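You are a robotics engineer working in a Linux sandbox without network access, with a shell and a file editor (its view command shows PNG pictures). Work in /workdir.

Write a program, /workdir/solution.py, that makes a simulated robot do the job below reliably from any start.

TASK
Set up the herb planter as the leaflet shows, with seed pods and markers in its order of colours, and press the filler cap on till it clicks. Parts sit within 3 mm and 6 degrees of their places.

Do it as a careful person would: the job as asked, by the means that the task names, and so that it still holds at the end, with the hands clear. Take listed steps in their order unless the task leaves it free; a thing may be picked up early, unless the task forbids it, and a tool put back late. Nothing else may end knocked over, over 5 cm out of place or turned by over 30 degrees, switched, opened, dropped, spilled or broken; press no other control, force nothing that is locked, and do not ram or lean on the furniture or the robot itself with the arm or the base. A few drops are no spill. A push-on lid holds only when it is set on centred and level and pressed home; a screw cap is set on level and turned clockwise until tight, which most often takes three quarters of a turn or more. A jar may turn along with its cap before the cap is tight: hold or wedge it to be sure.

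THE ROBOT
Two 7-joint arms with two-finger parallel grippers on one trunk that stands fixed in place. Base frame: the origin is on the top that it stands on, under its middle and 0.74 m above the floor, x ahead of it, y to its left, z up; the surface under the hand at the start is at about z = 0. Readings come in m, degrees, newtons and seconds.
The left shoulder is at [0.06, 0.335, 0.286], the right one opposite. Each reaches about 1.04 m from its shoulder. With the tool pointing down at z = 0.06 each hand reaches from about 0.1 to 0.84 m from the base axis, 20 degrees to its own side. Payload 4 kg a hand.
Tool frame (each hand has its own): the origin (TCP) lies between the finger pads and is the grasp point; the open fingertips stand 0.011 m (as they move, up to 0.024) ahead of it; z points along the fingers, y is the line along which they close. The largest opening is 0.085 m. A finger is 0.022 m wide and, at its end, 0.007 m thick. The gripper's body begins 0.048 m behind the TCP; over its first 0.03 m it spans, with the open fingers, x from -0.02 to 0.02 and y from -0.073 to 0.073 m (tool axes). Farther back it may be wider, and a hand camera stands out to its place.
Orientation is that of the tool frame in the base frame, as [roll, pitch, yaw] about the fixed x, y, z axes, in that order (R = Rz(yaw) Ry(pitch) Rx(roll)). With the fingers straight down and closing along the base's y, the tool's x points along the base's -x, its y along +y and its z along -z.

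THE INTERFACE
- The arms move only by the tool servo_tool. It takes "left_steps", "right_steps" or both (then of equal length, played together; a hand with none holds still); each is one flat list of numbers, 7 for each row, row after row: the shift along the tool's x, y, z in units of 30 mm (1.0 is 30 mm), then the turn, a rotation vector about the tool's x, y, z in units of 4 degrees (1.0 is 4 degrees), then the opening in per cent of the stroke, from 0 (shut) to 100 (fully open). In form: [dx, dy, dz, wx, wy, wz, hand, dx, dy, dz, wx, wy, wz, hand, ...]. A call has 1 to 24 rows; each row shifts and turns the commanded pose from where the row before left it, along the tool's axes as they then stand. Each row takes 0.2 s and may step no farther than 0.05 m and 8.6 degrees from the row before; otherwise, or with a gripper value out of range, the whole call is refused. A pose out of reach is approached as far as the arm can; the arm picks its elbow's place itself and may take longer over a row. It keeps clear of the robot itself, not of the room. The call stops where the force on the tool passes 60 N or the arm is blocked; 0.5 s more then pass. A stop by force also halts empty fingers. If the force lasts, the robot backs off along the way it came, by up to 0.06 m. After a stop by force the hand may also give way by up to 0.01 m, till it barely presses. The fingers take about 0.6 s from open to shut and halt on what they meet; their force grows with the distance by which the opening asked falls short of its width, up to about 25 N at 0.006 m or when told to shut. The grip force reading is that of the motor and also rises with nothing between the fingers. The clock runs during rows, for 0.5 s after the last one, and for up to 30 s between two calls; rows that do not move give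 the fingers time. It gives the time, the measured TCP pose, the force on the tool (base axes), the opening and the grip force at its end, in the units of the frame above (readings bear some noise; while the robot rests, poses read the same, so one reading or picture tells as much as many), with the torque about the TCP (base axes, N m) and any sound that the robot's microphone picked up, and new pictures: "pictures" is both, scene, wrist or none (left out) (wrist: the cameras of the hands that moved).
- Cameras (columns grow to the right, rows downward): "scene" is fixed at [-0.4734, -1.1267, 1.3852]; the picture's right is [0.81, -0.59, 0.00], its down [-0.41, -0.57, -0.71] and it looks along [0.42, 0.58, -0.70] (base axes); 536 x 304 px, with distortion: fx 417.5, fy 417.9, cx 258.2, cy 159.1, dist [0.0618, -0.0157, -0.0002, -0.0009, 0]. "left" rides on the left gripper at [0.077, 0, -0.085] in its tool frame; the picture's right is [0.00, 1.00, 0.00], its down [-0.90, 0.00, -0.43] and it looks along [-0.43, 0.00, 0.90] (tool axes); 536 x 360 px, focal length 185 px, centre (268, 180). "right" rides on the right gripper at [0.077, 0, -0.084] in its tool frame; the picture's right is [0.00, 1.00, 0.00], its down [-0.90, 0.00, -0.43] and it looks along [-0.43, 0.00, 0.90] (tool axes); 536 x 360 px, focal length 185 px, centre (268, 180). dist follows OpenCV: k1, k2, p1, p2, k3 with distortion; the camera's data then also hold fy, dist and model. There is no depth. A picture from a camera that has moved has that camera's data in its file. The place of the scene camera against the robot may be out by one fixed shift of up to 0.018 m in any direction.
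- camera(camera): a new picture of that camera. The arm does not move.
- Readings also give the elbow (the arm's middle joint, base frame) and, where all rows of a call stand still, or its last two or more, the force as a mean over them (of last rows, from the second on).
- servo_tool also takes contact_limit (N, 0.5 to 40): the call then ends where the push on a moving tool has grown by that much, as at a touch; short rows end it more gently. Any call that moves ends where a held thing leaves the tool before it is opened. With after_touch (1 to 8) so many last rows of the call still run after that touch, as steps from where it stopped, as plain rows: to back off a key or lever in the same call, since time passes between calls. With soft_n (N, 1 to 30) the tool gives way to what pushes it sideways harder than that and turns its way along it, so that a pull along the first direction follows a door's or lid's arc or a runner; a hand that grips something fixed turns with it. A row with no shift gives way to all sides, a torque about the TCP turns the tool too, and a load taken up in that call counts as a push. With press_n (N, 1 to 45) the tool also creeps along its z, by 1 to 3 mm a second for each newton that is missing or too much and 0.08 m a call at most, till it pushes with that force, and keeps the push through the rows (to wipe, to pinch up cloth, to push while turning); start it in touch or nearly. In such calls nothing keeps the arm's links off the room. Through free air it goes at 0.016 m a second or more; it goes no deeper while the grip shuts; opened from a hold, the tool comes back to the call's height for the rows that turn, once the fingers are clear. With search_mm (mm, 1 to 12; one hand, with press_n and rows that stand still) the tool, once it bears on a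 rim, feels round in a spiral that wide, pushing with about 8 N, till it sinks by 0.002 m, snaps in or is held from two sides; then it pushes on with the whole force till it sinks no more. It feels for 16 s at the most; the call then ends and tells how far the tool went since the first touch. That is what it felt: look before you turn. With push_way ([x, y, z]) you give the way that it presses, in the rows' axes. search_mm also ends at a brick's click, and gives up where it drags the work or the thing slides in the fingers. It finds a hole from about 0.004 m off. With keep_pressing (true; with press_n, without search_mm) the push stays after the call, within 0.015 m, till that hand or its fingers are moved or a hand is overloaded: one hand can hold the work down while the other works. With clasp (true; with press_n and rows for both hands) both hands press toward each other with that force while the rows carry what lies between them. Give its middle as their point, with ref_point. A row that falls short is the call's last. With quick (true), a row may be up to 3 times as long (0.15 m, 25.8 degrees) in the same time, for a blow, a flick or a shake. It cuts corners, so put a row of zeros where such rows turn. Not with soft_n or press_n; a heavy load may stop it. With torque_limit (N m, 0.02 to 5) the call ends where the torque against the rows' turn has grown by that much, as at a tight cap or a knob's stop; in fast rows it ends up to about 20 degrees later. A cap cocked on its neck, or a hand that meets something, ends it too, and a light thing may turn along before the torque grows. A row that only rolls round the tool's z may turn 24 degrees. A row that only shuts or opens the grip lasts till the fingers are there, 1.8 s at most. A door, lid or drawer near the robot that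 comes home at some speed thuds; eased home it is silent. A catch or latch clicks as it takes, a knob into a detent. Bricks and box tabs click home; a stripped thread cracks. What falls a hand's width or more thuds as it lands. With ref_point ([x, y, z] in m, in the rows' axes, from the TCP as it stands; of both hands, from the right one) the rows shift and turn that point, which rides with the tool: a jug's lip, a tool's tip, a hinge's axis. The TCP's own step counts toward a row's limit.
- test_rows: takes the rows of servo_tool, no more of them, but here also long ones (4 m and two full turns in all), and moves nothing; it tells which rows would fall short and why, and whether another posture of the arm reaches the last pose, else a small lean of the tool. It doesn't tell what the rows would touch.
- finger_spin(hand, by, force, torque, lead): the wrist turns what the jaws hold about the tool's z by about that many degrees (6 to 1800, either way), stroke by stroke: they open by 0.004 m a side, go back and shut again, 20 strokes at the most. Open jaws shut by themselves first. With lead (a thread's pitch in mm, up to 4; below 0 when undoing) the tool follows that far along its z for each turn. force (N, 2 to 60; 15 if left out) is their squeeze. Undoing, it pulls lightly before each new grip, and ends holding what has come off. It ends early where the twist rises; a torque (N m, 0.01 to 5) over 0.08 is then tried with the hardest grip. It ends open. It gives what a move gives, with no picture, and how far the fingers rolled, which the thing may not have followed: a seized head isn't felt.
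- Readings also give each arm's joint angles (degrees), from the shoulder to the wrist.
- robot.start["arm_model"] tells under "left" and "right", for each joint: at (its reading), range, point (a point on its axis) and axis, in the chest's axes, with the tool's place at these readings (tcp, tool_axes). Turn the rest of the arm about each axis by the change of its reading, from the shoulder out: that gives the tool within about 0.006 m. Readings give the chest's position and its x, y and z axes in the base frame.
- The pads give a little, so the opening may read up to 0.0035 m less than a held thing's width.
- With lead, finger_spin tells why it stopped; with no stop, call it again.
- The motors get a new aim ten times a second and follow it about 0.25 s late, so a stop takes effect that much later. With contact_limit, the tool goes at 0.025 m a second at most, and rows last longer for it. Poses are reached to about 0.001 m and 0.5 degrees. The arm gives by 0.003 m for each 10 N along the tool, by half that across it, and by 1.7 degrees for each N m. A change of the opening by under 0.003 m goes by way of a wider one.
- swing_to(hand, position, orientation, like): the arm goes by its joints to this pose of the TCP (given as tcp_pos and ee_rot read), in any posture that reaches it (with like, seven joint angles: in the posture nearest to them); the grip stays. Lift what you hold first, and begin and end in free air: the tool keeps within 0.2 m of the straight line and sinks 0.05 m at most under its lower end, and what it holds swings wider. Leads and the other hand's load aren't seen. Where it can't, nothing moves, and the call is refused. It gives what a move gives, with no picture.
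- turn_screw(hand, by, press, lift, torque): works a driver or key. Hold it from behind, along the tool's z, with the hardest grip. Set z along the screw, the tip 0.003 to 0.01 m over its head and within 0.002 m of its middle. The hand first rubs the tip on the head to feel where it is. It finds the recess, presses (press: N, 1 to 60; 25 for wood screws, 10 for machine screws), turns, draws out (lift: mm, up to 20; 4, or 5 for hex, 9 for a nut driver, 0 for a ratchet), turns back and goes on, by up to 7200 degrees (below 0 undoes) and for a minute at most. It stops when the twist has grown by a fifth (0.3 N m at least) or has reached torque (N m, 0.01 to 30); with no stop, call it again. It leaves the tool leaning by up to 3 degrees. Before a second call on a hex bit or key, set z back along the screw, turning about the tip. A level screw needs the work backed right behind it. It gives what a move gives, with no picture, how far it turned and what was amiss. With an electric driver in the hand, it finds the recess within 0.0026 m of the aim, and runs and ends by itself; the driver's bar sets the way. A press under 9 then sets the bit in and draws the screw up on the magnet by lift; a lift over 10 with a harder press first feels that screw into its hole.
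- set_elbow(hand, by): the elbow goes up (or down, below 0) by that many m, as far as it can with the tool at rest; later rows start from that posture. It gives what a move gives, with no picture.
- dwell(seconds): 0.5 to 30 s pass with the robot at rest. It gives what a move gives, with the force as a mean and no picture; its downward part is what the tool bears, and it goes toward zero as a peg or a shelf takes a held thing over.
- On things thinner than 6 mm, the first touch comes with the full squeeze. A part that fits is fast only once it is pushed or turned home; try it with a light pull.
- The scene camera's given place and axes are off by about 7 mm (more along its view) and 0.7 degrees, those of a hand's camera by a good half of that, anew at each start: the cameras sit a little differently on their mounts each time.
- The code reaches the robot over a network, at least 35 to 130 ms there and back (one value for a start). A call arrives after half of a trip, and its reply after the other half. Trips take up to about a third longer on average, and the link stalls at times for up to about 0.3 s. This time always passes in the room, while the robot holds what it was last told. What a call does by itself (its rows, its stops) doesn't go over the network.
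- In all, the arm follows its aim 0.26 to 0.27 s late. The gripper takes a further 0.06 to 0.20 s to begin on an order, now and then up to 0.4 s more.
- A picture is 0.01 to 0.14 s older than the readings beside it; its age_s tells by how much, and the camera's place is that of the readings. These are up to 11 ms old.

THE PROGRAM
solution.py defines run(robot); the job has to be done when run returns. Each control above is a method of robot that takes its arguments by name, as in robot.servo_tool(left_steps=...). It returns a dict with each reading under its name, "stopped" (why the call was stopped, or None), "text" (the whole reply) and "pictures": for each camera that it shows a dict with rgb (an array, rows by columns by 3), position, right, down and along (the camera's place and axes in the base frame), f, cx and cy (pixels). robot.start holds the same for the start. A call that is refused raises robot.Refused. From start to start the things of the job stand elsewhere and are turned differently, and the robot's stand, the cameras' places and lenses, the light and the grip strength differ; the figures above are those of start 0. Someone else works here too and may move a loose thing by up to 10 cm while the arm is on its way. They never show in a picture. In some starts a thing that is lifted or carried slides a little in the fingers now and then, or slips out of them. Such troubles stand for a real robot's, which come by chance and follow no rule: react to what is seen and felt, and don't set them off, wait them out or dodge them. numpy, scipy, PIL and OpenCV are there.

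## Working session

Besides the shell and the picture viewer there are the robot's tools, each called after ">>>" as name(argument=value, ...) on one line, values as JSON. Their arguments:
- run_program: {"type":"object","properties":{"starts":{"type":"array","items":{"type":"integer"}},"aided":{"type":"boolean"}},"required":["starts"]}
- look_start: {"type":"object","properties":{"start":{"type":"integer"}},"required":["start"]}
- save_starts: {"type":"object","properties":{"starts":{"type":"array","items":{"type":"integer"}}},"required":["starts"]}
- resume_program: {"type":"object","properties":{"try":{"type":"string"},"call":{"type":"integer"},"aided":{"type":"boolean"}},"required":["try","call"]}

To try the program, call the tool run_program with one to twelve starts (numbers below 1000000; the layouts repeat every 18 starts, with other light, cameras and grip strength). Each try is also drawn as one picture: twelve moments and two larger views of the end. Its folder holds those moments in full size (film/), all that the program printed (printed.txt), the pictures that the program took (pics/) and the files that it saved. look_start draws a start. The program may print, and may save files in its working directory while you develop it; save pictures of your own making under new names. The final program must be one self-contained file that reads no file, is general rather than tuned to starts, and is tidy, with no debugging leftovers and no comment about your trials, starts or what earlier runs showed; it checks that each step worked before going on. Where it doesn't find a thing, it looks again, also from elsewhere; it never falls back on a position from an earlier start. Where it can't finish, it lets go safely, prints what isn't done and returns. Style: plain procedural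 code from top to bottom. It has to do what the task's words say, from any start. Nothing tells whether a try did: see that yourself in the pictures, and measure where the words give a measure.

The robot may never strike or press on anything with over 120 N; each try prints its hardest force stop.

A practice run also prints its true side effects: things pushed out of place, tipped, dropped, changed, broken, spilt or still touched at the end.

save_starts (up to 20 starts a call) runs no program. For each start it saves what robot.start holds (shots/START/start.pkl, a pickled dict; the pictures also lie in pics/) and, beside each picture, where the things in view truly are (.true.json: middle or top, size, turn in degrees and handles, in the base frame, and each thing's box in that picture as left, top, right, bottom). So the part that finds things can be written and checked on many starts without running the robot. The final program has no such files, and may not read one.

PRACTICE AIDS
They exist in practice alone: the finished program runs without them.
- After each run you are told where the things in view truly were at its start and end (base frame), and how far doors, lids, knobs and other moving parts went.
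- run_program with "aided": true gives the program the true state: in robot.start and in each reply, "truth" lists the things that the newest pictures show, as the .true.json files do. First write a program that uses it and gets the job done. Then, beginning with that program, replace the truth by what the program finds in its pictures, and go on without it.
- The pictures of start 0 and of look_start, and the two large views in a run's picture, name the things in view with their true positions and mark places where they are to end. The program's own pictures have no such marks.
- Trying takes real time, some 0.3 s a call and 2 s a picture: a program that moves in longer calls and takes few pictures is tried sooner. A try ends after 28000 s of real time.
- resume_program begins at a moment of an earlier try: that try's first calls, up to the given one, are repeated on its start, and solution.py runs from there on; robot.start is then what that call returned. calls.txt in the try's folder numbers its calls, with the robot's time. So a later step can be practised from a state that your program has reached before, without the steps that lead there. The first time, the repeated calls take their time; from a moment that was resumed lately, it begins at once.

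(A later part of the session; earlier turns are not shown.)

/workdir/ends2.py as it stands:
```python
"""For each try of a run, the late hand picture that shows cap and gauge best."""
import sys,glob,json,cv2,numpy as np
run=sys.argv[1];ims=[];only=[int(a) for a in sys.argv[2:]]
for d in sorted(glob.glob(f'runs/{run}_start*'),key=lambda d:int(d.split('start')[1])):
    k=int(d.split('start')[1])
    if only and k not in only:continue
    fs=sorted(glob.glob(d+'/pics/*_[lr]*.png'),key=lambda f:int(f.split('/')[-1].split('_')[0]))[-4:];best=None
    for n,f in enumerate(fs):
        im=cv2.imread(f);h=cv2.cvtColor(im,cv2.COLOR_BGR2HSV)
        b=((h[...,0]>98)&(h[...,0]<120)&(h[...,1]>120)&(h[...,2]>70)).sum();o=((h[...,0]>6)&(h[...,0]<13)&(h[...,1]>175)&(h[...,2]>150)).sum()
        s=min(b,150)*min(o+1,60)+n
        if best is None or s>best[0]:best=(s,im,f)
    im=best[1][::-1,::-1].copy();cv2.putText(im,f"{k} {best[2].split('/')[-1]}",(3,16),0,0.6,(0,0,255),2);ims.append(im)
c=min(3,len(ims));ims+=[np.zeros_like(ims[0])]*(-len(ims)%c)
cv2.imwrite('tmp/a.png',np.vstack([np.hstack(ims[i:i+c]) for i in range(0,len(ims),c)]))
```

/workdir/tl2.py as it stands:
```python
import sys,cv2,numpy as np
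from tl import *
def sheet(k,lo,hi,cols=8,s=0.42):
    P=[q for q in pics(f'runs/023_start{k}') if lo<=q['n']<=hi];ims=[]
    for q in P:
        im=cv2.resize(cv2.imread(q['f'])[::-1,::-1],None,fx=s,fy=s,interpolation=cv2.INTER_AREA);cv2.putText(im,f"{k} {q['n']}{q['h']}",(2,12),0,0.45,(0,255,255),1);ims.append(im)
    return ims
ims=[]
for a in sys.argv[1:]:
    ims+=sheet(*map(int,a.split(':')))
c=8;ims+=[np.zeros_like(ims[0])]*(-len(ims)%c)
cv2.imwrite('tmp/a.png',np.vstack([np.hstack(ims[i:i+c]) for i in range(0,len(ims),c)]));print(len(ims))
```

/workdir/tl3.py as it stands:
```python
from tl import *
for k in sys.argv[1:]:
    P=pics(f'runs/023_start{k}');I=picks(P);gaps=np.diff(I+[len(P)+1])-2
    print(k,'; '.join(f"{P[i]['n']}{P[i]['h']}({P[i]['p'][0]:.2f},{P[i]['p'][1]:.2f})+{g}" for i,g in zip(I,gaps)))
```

```bash
cd /workdir; cmp solution.py runs/024_start113/solution.py && echo same; OMP_NUM_THREADS=1 python ends2.py 024; sed -i 's/023_start/024_start/' tl2.py tl3.py; OMP_NUM_THREADS=1 python tl.py 024; OMP_NUM_THREADS=1 python tl3.py 73 74 75 76 88 89 49 99 100 102 108 113; grep -n -i "DEV\b\|open(\|pickle\|truth" solution.py | head
```

```text
same
024_start49 32 picks; pictures after each: 5 1 4 0 0 0 0 6 0 0 9 0 0 0 0 0 0 5 0 0 0 0 0 0 5 0 0 0 0 0 0 13
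024_start73 33 picks; pictures after each: 5 1 4 0 0 0 0 0 0 9 0 3 0 0 0 0 5 2 0 0 0 0 0 0 5 6 0 0 0 0 0 0 13
024_start74 31 picks; pictures after each: 5 1 4 0 0 0 0 0 0 9 0 0 0 0 0 0 8 0 0 0 0 0 0 5 0 0 0 0 0 0 13
024_start75 32 picks; pictures after each: 5 3 1 4 0 0 0 0 0 0 9 0 0 0 0 0 0 5 0 3 0 0 0 0 5 0 0 0 0 0 0 13
024_start76 31 picks; pictures after each: 5 1 4 0 3 0 0 0 0 9 0 0 0 0 0 0 5 0 0 0 0 0 0 5 0 0 0 0 0 0 13
024_start88 31 picks; pictures after each: 5 1 4 0 0 0 0 0 0 9 0 0 0 0 0 0 8 0 0 0 0 0 0 5 0 0 0 0 0 0 13
024_start89 31 picks; pictures after each: 5 1 4 0 0 0 0 0 0 9 0 0 0 0 0 0 5 0 0 0 0 0 0 5 0 0 0 0 0 0 13
024_start99 31 picks; pictures after each: 5 1 4 0 0 0 0 0 0 9 0 0 0 0 0 0 8 0 0 0 0 0 0 5 0 0 0 0 0 0 13
024_start100 32 picks; pictures after each: 5 1 4 0 0 0 0 0 0 1 9 0 0 0 0 0 0 5 0 0 0 0 0 0 6 0 0 0 0 0 0 14
024_start102 36 picks; pictures after each: 5 1 4 0 0 0 0 0 0 9 0 0 0 0 1 1 0 4 1 1 5 0 0 0 0 0 0 5 0 0 0 0 5 0 0 13
024_start108 31 picks; pictures after each: 5 1 4 0 0 0 0 0 0 9 0 0 0 0 0 0 5 0 0 0 0 0 0 5 0 0 0 0 0 0 13
024_start113 35 picks; pictures after each: 5 12 2 4 1 0 2 0 0 0 0 0 0 9 0 0 0 0 0 0 5 0 0 0 0 0 0 5 0 0 0 0 0 0 13
73 103r(0.37,0.08)+5; 141r(0.09,0.16)+1; 166l(0.33,0.35)+4; 196r(0.50,-0.58)+0; 223r(0.37,-0.06)+0; 232l(0.20,-0.17)+0; 264l(0.37,-0.13)+0; 272r(0.42,-0.58)+0; 291r(0.37,-0.21)+0; 298r(0.63,-0.44)+9; 341l(0.22,-0.25)+0; 361l(0.37,-0.06)+3; 375r(0.57,-0.55)+0; 398r(0.37,-0.21)+0; 405r(0.49,-0.28)+0; 431r(0.37,-0.28)+0; 437r(0.22,-0.46)+5; 476r(0.26,0.17)+2; 490l(0.47,0.17)+0; 510l(0.33,-0.13)+0; 521r(0.33,0.17)+0; 536r(0.33,-0.06)+0; 542r(0.40,0.17)+0; 561r(0.33,-0.28)+0; 567r(0.26,0.17)+5; 601r(0.33,-0.63)+6; 622r(0.33,-0.69)+0; 640r(0.37,-0.06)+0; 647r(0.25,-0.66)+0; 670r(0.37,-0.28)+0; 676r(0.40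,-0.46)+0; 696r(0.37,-0.21)+0; 703r(0.14,-0.52)+13
74 105r(0.34,0.08)+5; 146l(0.14,-0.16)+1; 168l(0.48,-0.08)+4; 206l(0.25,-0.13)+0; 227l(0.37,-0.07)+0; 235r(0.49,-0.28)+0; 260r(0.37,-0.13)+0; 267r(0.20,-0.35)+0; 292r(0.37,-0.27)+0; 299r(0.10,-0.45)+9; 355r(0.47,-0.21)+0; 381r(0.37,-0.06)+0; 387r(0.57,-0.46)+0; 407r(0.37,-0.21)+0; 417l(0.17,-0.22)+0; 437l(0.37,-0.13)+0; 445r(0.15,-0.53)+8; 497l(0.45,0.17)+0; 518l(0.33,-0.13)+0; 530r(0.32,0.18)+0; 550r(0.33,-0.06)+0; 557r(0.24,0.19)+0; 588r(0.33,-0.21)+0; 596r(0.38,0.18)+5; 626r(0.54,-0.59)+0; 652r(0.37,-0.06)+0; 659r(0.36,-0.62)+0; 683r(0.37,-0.28)+0; 689r(0.43,-0.38)+0; 715r(0.37,-0.21)+0; 721r(0.41,-0.48)+13
75 98r(0.21,0.07)+5; 136l(0.68,0.10)+3; 150l(0.68,0.11)+1; 178l(0.41,0.09)+4; 208r(0.43,-0.67)+0; 227r(0.37,-0.07)+0; 234r(0.49,-0.29)+0; 255r(0.37,-0.13)+0; 263r(0.63,-0.44)+0; 294r(0.37,-0.22)+0; 300r(0.23,-0.44)+9; 348l(0.25,-0.16)+0; 372l(0.37,-0.13)+0; 379r(0.39,-0.53)+0; 396r(0.37,-0.28)+0; 402r(0.38,-0.36)+0; 428r(0.37,-0.07)+0; 435r(0.14,-0.46)+5; 470r(0.33,0.17)+0; 490r(0.33,-0.07)+3; 507l(0.47,0.17)+0; 522l(0.33,-0.13)+0; 532r(0.40,0.17)+0; 556r(0.33,-0.28)+0; 563r(0.26,0.17)+5; 591r(0.28,-0.72)+0; 611r(0.37,-0.07)+0; 618r(0.59,-0.63)+0; 640r(0.37,-0.28)+0; 646r(0.31,-0.42)+0; 673r(0.37,-0.22)+0; 682l(0.19,-0.30)+13
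76 96r(0.33,0.09)+5; 132l(0.48,0.22)+1; 159l(0.64,0.10)+4; 191l(0.20,-0.19)+0; 213l(0.37,-0.06)+3; 229r(0.47,-0.22)+0; 253r(0.37,-0.13)+0; 262l(0.23,-0.28)+0; 289l(0.37,-0.21)+0; 297r(0.32,-0.37)+9; 346r(0.48,-0.55)+0; 370r(0.37,-0.13)+0; 377r(0.47,-0.49)+0; 405r(0.37,-0.06)+0; 412r(0.60,-0.46)+0; 433r(0.37,-0.21)+0; 439r(0.26,-0.46)+5; 478r(0.23,0.20)+0; 500r(0.32,-0.21)+0; 507r(0.44,0.18)+0; 524r(0.33,-0.13)+0; 531r(0.30,0.19)+0; 550r(0.32,-0.06)+0; 556r(0.37,0.19)+5; 588r(0.58,-0.56)+0; 609r(0.37,-0.06)+0; 616r(0.41,-0.61)+0; 637r(0.37,-0.28)+0; 644r(0.39,-0.40)+0; 670r(0.37,-0.22)+0; 677r(0.22,-0.69)+13
88 100r(0.37,0.08)+5; 136r(0.18,0.11)+1; 160r(0.49,-0.03)+4; 200l(0.17,-0.18)+0; 224l(0.37,-0.07)+0; 231l(0.23,-0.10)+0; 253l(0.37,-0.13)+0; 262r(0.49,-0.21)+0; 288r(0.37,-0.21)+0; 298l(0.27,-0.32)+9; 347r(0.49,-0.12)+0; 371r(0.37,-0.28)+0; 377r(0.34,-0.39)+0; 407r(0.37,-0.06)+0; 417l(0.20,-0.29)+0; 444l(0.37,-0.22)+0; 452r(0.10,-0.47)+8; 499l(0.47,0.17)+0; 519l(0.33,-0.13)+0; 530r(0.33,0.17)+0; 551r(0.33,-0.06)+0; 557r(0.40,0.17)+0; 578r(0.33,-0.28)+0; 584r(0.26,0.17)+5; 623r(0.60,-0.61)+0; 650r(0.37,-0.06)+0; 658r(0.60,-0.45)+0; 682r(0.37,-0.28)+0; 689r(0.34,-0.62)+0; 712r(0.37,-0.21)+0; 718r(0.31,-0.49)+13
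89 109r(0.33,0.20)+5; 140r(0.14,0.15)+1; 171l(0.40,0.39)+4; 202l(0.44,0.03)+0; 222l(0.32,0.02)+0; 228l(0.15,-0.12)+0; 260l(0.32,-0.13)+0; 268r(0.34,-0.54)+0; 289r(0.32,0.09)+0; 298l(0.09,-0.22)+9; 353l(0.01,-0.20)+0; 377l(0.32,-0.13)+0; 385r(0.30,-0.34)+0; 411r(0.33,0.09)+0; 419r(0.18,-0.41)+0; 446r(0.33,-0.07)+0; 454r(0.04,-0.42)+5; 501l(0.42,0.32)+0; 525l(0.28,0.02)+0; 536r(0.28,0.32)+0; 558r(0.28,0.08)+0; 567l(0.35,0.32)+0; 600l(0.27,-0.13)+0; 607l(0.22,0.32)+5; 644r(0.46,-0.52)+0; 669r(0.32,0.09)+0; 675r(0.45,-0.10)+0; 701r(0.32,-0.13)+0; 707r(0.43,-0.38)+0; 727r(0.32,-0.06)+0; 734r(0.26,-0.55)+13
49 115r(0.30,0.24)+5; 157l(0.52,0.32)+1; 186l(0.23,0.50)+4; 214l(0.16,-0.14)+0; 232l(0.32,0.02)+0; 242r(0.44,-0.21)+0; 262r(0.32,0.09)+0; 272l(0.27,-0.22)+6; 295r(0.30,-0.31)+0; 321r(0.32,-0.07)+0; 330l(0.09,-0.22)+9; 384l(0.20,-0.06)+0; 402l(0.32,0.02)+0; 410r(0.44,-0.41)+0; 434r(0.32,-0.13)+0; 442r(0.19,-0.53)+0; 469r(0.32,-0.06)+0; 477r(0.12,-0.46)+5; 520l(0.40,0.34)+0; 540l(0.28,0.02)+0; 551r(0.26,0.33)+0; 570r(0.27,0.08)+0; 578l(0.33,0.34)+0; 599l(0.28,-0.13)+0; 606l(0.20,0.33)+5; 639r(0.54,-0.48)+0; 661r(0.32,0.09)+0; 669r(0.61,-0.37)+0; 689r(0.32,-0.13)+0; 699l(0.23,-0.32)+0; 721l(0.32,0.02)+0; 730r(0.23,-0.40)+13
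99 106r(0.37,0.13)+5; 152r(0.19,0.28)+1; 179l(0.47,0.31)+4; 219l(0.19,-0.09)+0; 243l(0.37,-0.01)+0; 251r(0.40,-0.47)+0; 269r(0.37,-0.08)+0; 276r(0.31,-0.31)+0; 299r(0.37,-0.23)+0; 306r(0.50,-0.63)+9; 358r(0.42,-0.60)+0; 377r(0.37,-0.16)+0; 383r(0.48,-0.17)+0; 403r(0.37,-0.08)+0; 411r(0.68,-0.46)+0; 439r(0.37,-0.01)+0; 445r(0.17,-0.34)+8; 491l(0.47,0.22)+0; 511l(0.33,-0.08)+0; 523r(0.33,0.22)+0; 542r(0.33,-0.01)+0; 550r(0.40,0.22)+0; 571r(0.33,-0.23)+0; 578r(0.26,0.22)+5; 621l(0.22,-0.22)+0; 636l(0.37,-0.01)+0; 643r(0.66,-0.38)+0; 672r(0.37,-0.23)+0; 679r(0.17,-0.61)+0; 712r(0.37,-0.16)+0; 719r(0.27,-0.61)+13
100 112l(0.33,0.45)+5; 148l(0.10,0.47)+1; 176l(0.43,0.72)+4; 212r(0.33,0.04)+0; 236r(0.37,0.19)+0; 244r(0.62,-0.04)+0; 270r(0.37,0.12)+0; 281l(0.11,-0.01)+0; 308l(0.37,0.33)+0; 318r(0.13,0.04)+1; 359l(0.12,0.07)+9; 411r(0.35,-0.07)+0; 437r(0.37,0.18)+0; 444r(0.21,0.13)+0; 467r(0.37,0.12)+0; 476l(0.22,-0.05)+0; 505l(0.37,0.27)+0; 514r(0.19,0.20)+5; 551l(0.40,0.57)+0; 579l(0.33,0.12)+0; 587l(0.47,0.57)+0; 611l(0.33,0.27)+0; 618l(0.26,0.57)+0; 640l(0.33,0.19)+0; 647l(0.33,0.57)+6; 703r(0.48,-0.18)+0; 729r(0.37,0.12)+0; 736r(0.48,0.09)+0; 761r(0.37,0.19)+0; 771l(0.24,-0.22)+0; 802l(0.37,0.34)+0; 810r(0.44,-0.28)+14
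102 96r(0.37,0.07)+5; 136r(0.17,0.09)+1; 165l(0.48,0.23)+4; 204r(0.44,-0.40)+0; 227r(0.37,-0.06)+0; 235r(0.36,-0.52)+0; 262r(0.37,-0.13)+0; 270r(0.64,-0.54)+0; 296r(0.37,-0.28)+0; 306l(0.18,-0.24)+9; 363r(0.59,-0.47)+0; 386r(0.37,-0.28)+0; 396l(0.26,-0.30)+0; 419l(0.37,-0.06)+0; 426r(0.16,-0.52)+1; 451r(0.02,-0.66)+1; 477r(0.08,-0.66)+0; 501r(0.37,-0.14)+4; 518r(0.54,-0.43)+1; 544r(0.40,-0.45)+1; 571r(0.18,0.05)+5; 611r(0.33,0.17)+0; 637r(0.33,-0.06)+0; 643r(0.26,0.17)+0; 663r(0.33,-0.22)+0; 671l(0.47,0.17)+0; 686l(0.33,-0.13)+0; 695r(0.40,0.17)+5; 736r(0.34,-0.65)+0; 762r(0.37,-0.06)+0; 769r(0.47,-0.57)+0; 799r(0.37,-0.28)+0; 806r(0.21,-0.65)+5; 829r(0.33,-0.55)+0; 852r(0.37,-0.22)+0; 858r(0.24,-0.39)+13
108 115r(0.30,0.23)+5; 158l(0.51,0.27)+1; 184l(0.34,0.49)+4; 222r(0.15,0.02)+0; 243r(0.32,0.09)+0; 253l(0.33,-0.27)+0; 271l(0.32,0.02)+0; 280r(0.10,-0.50)+0; 303r(0.32,-0.12)+0; 309r(0.05,-0.21)+9; 365l(0.28,-0.21)+0; 384l(0.32,0.02)+0; 390l(0.16,-0.14)+0; 413l(0.32,-0.06)+0; 419l(0.43,-0.13)+0; 446l(0.32,-0.13)+0; 455r(0.33,-0.34)+5; 491l(0.41,0.32)+0; 507l(0.28,0.02)+0; 517r(0.27,0.32)+0; 544r(0.28,0.09)+0; 552l(0.34,0.32)+0; 577l(0.28,-0.13)+0; 584l(0.21,0.32)+5; 625r(0.50,-0.51)+0; 654r(0.32,0.09)+0; 661r(0.54,-0.32)+0; 685r(0.32,-0.13)+0; 691r(0.41,-0.26)+0; 716r(0.32,-0.06)+0; 723r(0.24,-0.44)+13
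113 94r(0.37,0.08)+5; 137r(0.14,0.00)+12; 203l(0.13,-0.00)+2; 217l(0.13,-0.00)+4; 255r(0.14,-0.00)+1; 285r(0.10,0.08)+0; 305r(0.40,-0.09)+2; 316r(0.45,-0.39)+0; 341r(0.37,-0.06)+0; 350l(0.17,-0.22)+0; 376l(0.37,-0.13)+0; 384r(0.41,-0.48)+0; 401r(0.37,-0.28)+0; 411l(0.02,-0.09)+9; 472r(0.65,-0.46)+0; 499r(0.37,-0.06)+0; 507r(0.60,-0.53)+0; 529r(0.37,-0.28)+0; 536r(0.33,-0.54)+0; 553r(0.37,-0.21)+0; 560r(0.18,-0.41)+5; 599r(0.33,0.17)+0; 618r(0.33,-0.06)+0; 624r(0.26,0.17)+0; 643r(0.33,-0.21)+0; 651l(0.47,0.17)+0; 665l(0.33,-0.13)+0; 675r(0.40,0.17)+5; 707r(0.51,-0.70)+0; 729r(0.37,-0.06)+0; 736r(0.49,-0.58)+0; 764r(0.37,-0.28)+0; 770r(0.25,-0.53)+0; 789r(0.37,-0.21)+0; 796r(0.25,-0.40)+13
```

View /workdir/tmp/a.png

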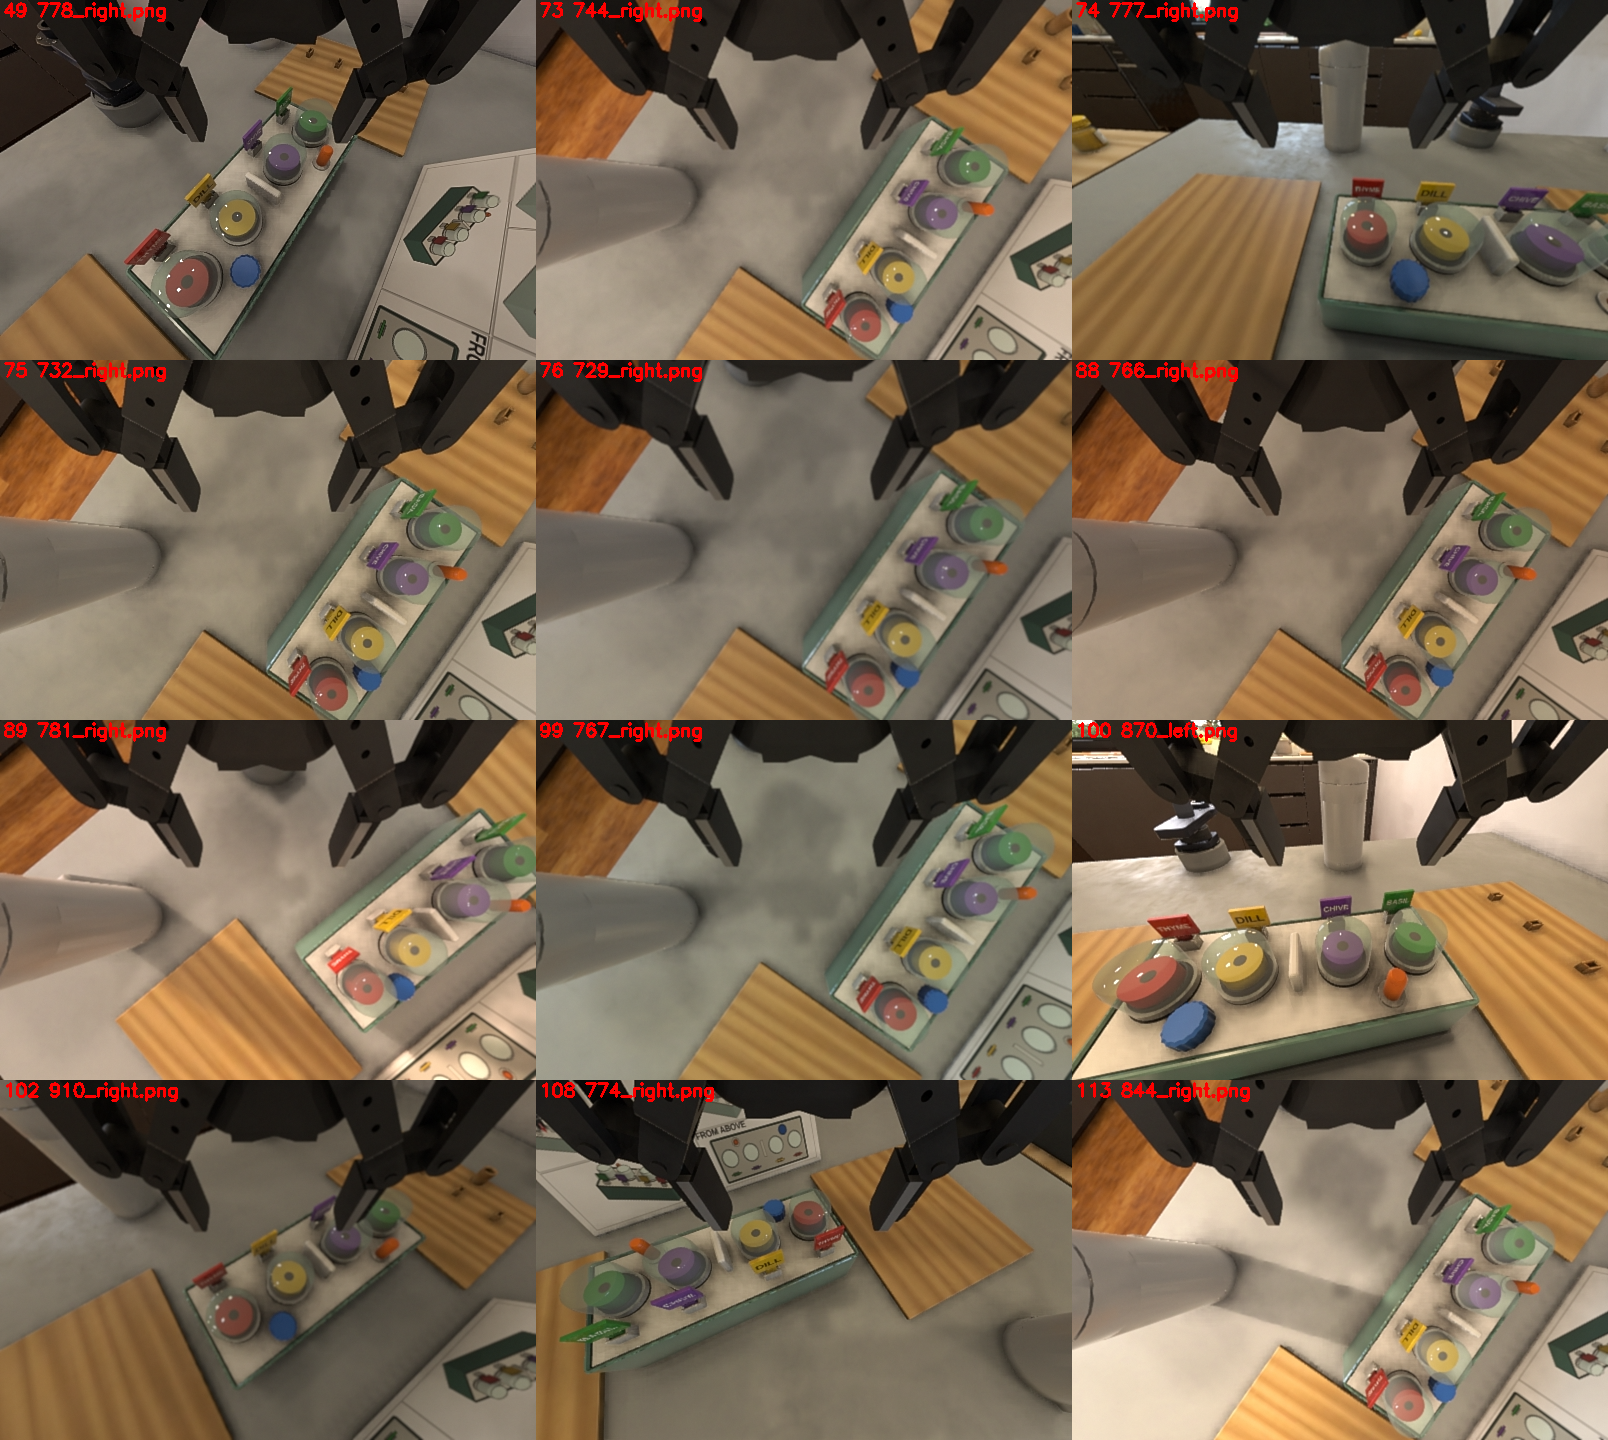

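```bash
cd /workdir; OMP_NUM_THREADS=1 python tl2.py 113:134:275 102:803:830 49:268:296 73:598:623 74:760:790 113:402:412 75:133:151
```

```text
72
```

View /workdir/tmp/a.png

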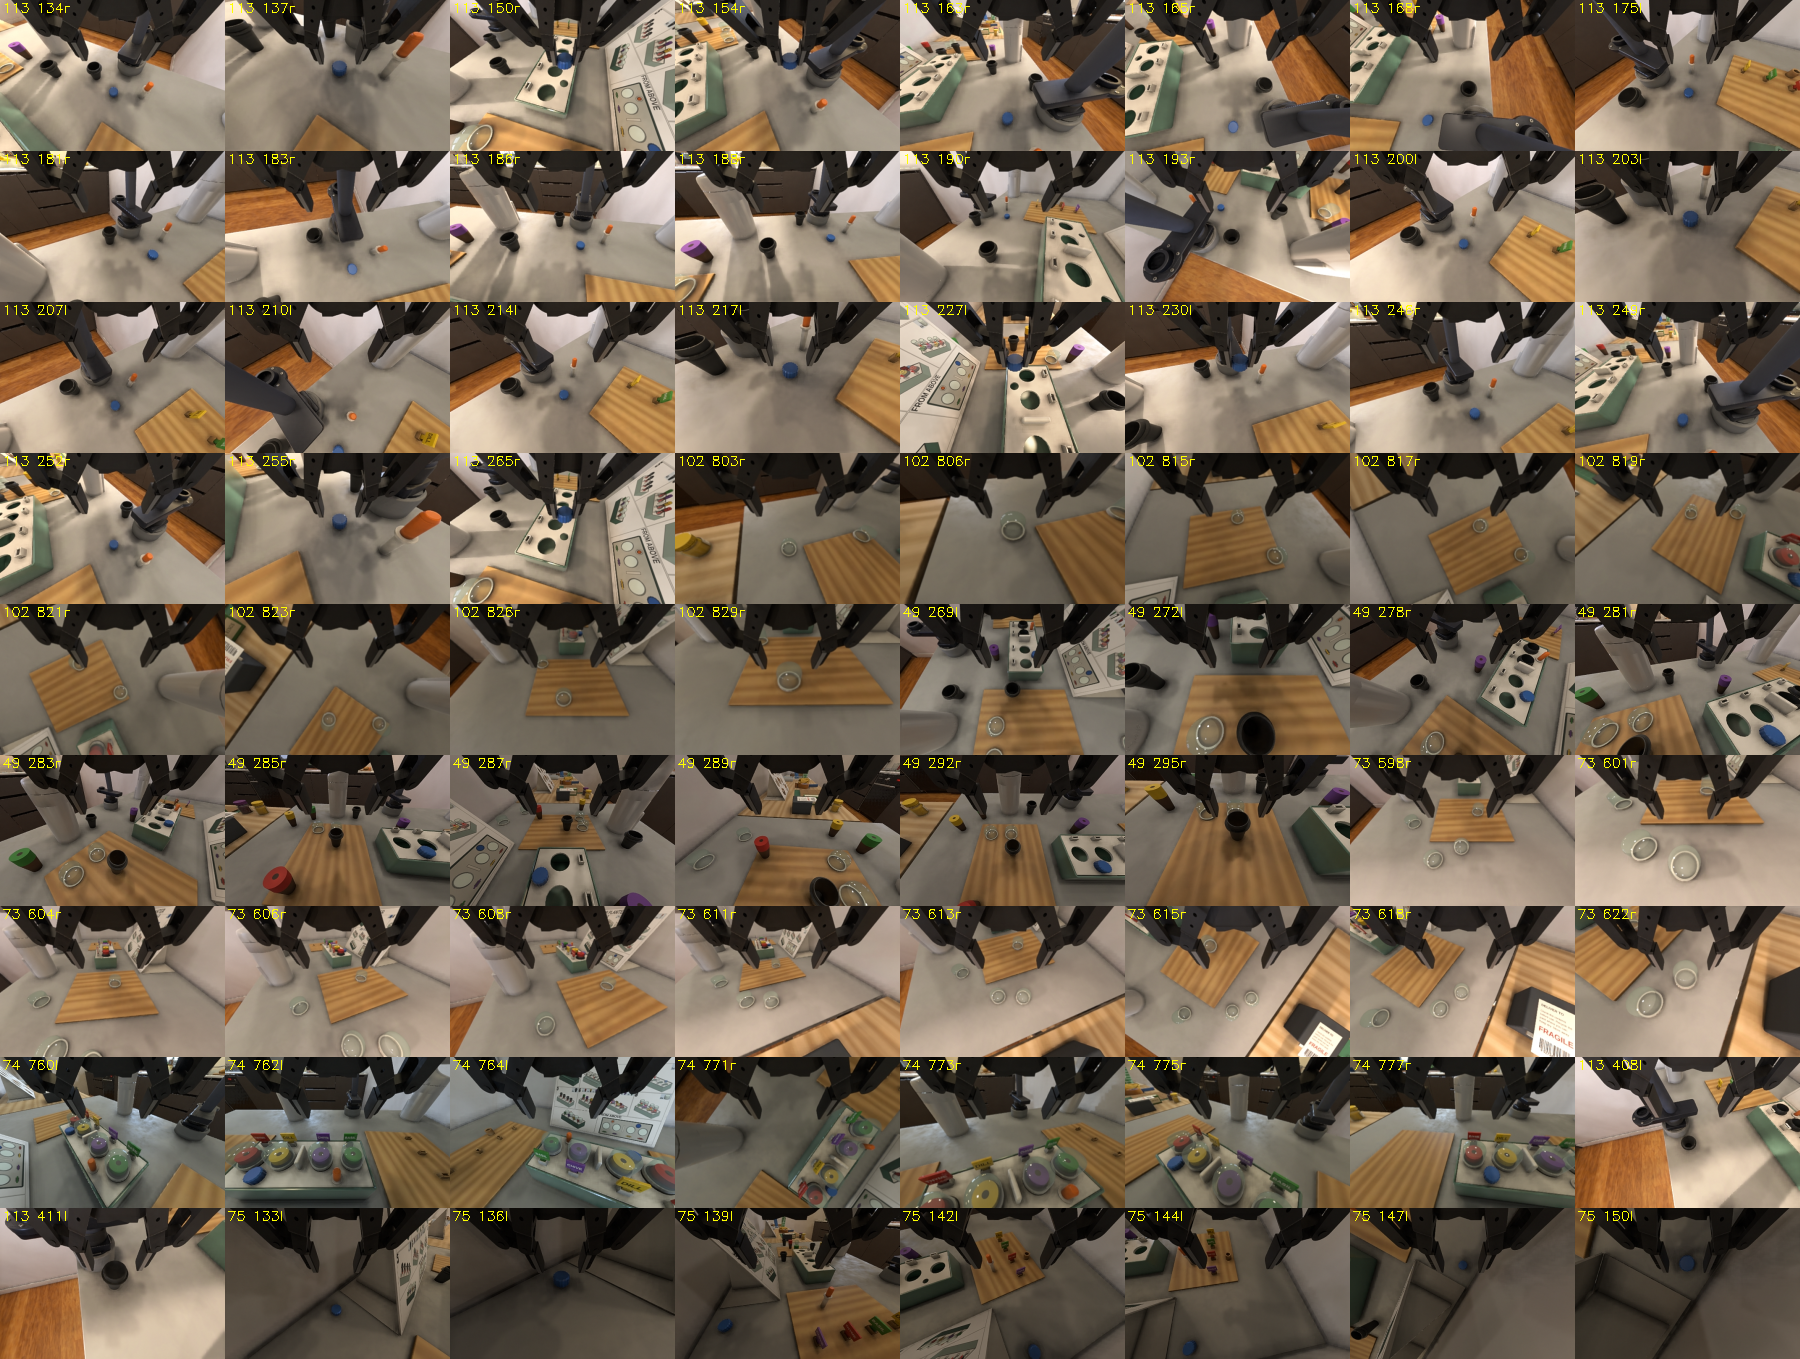

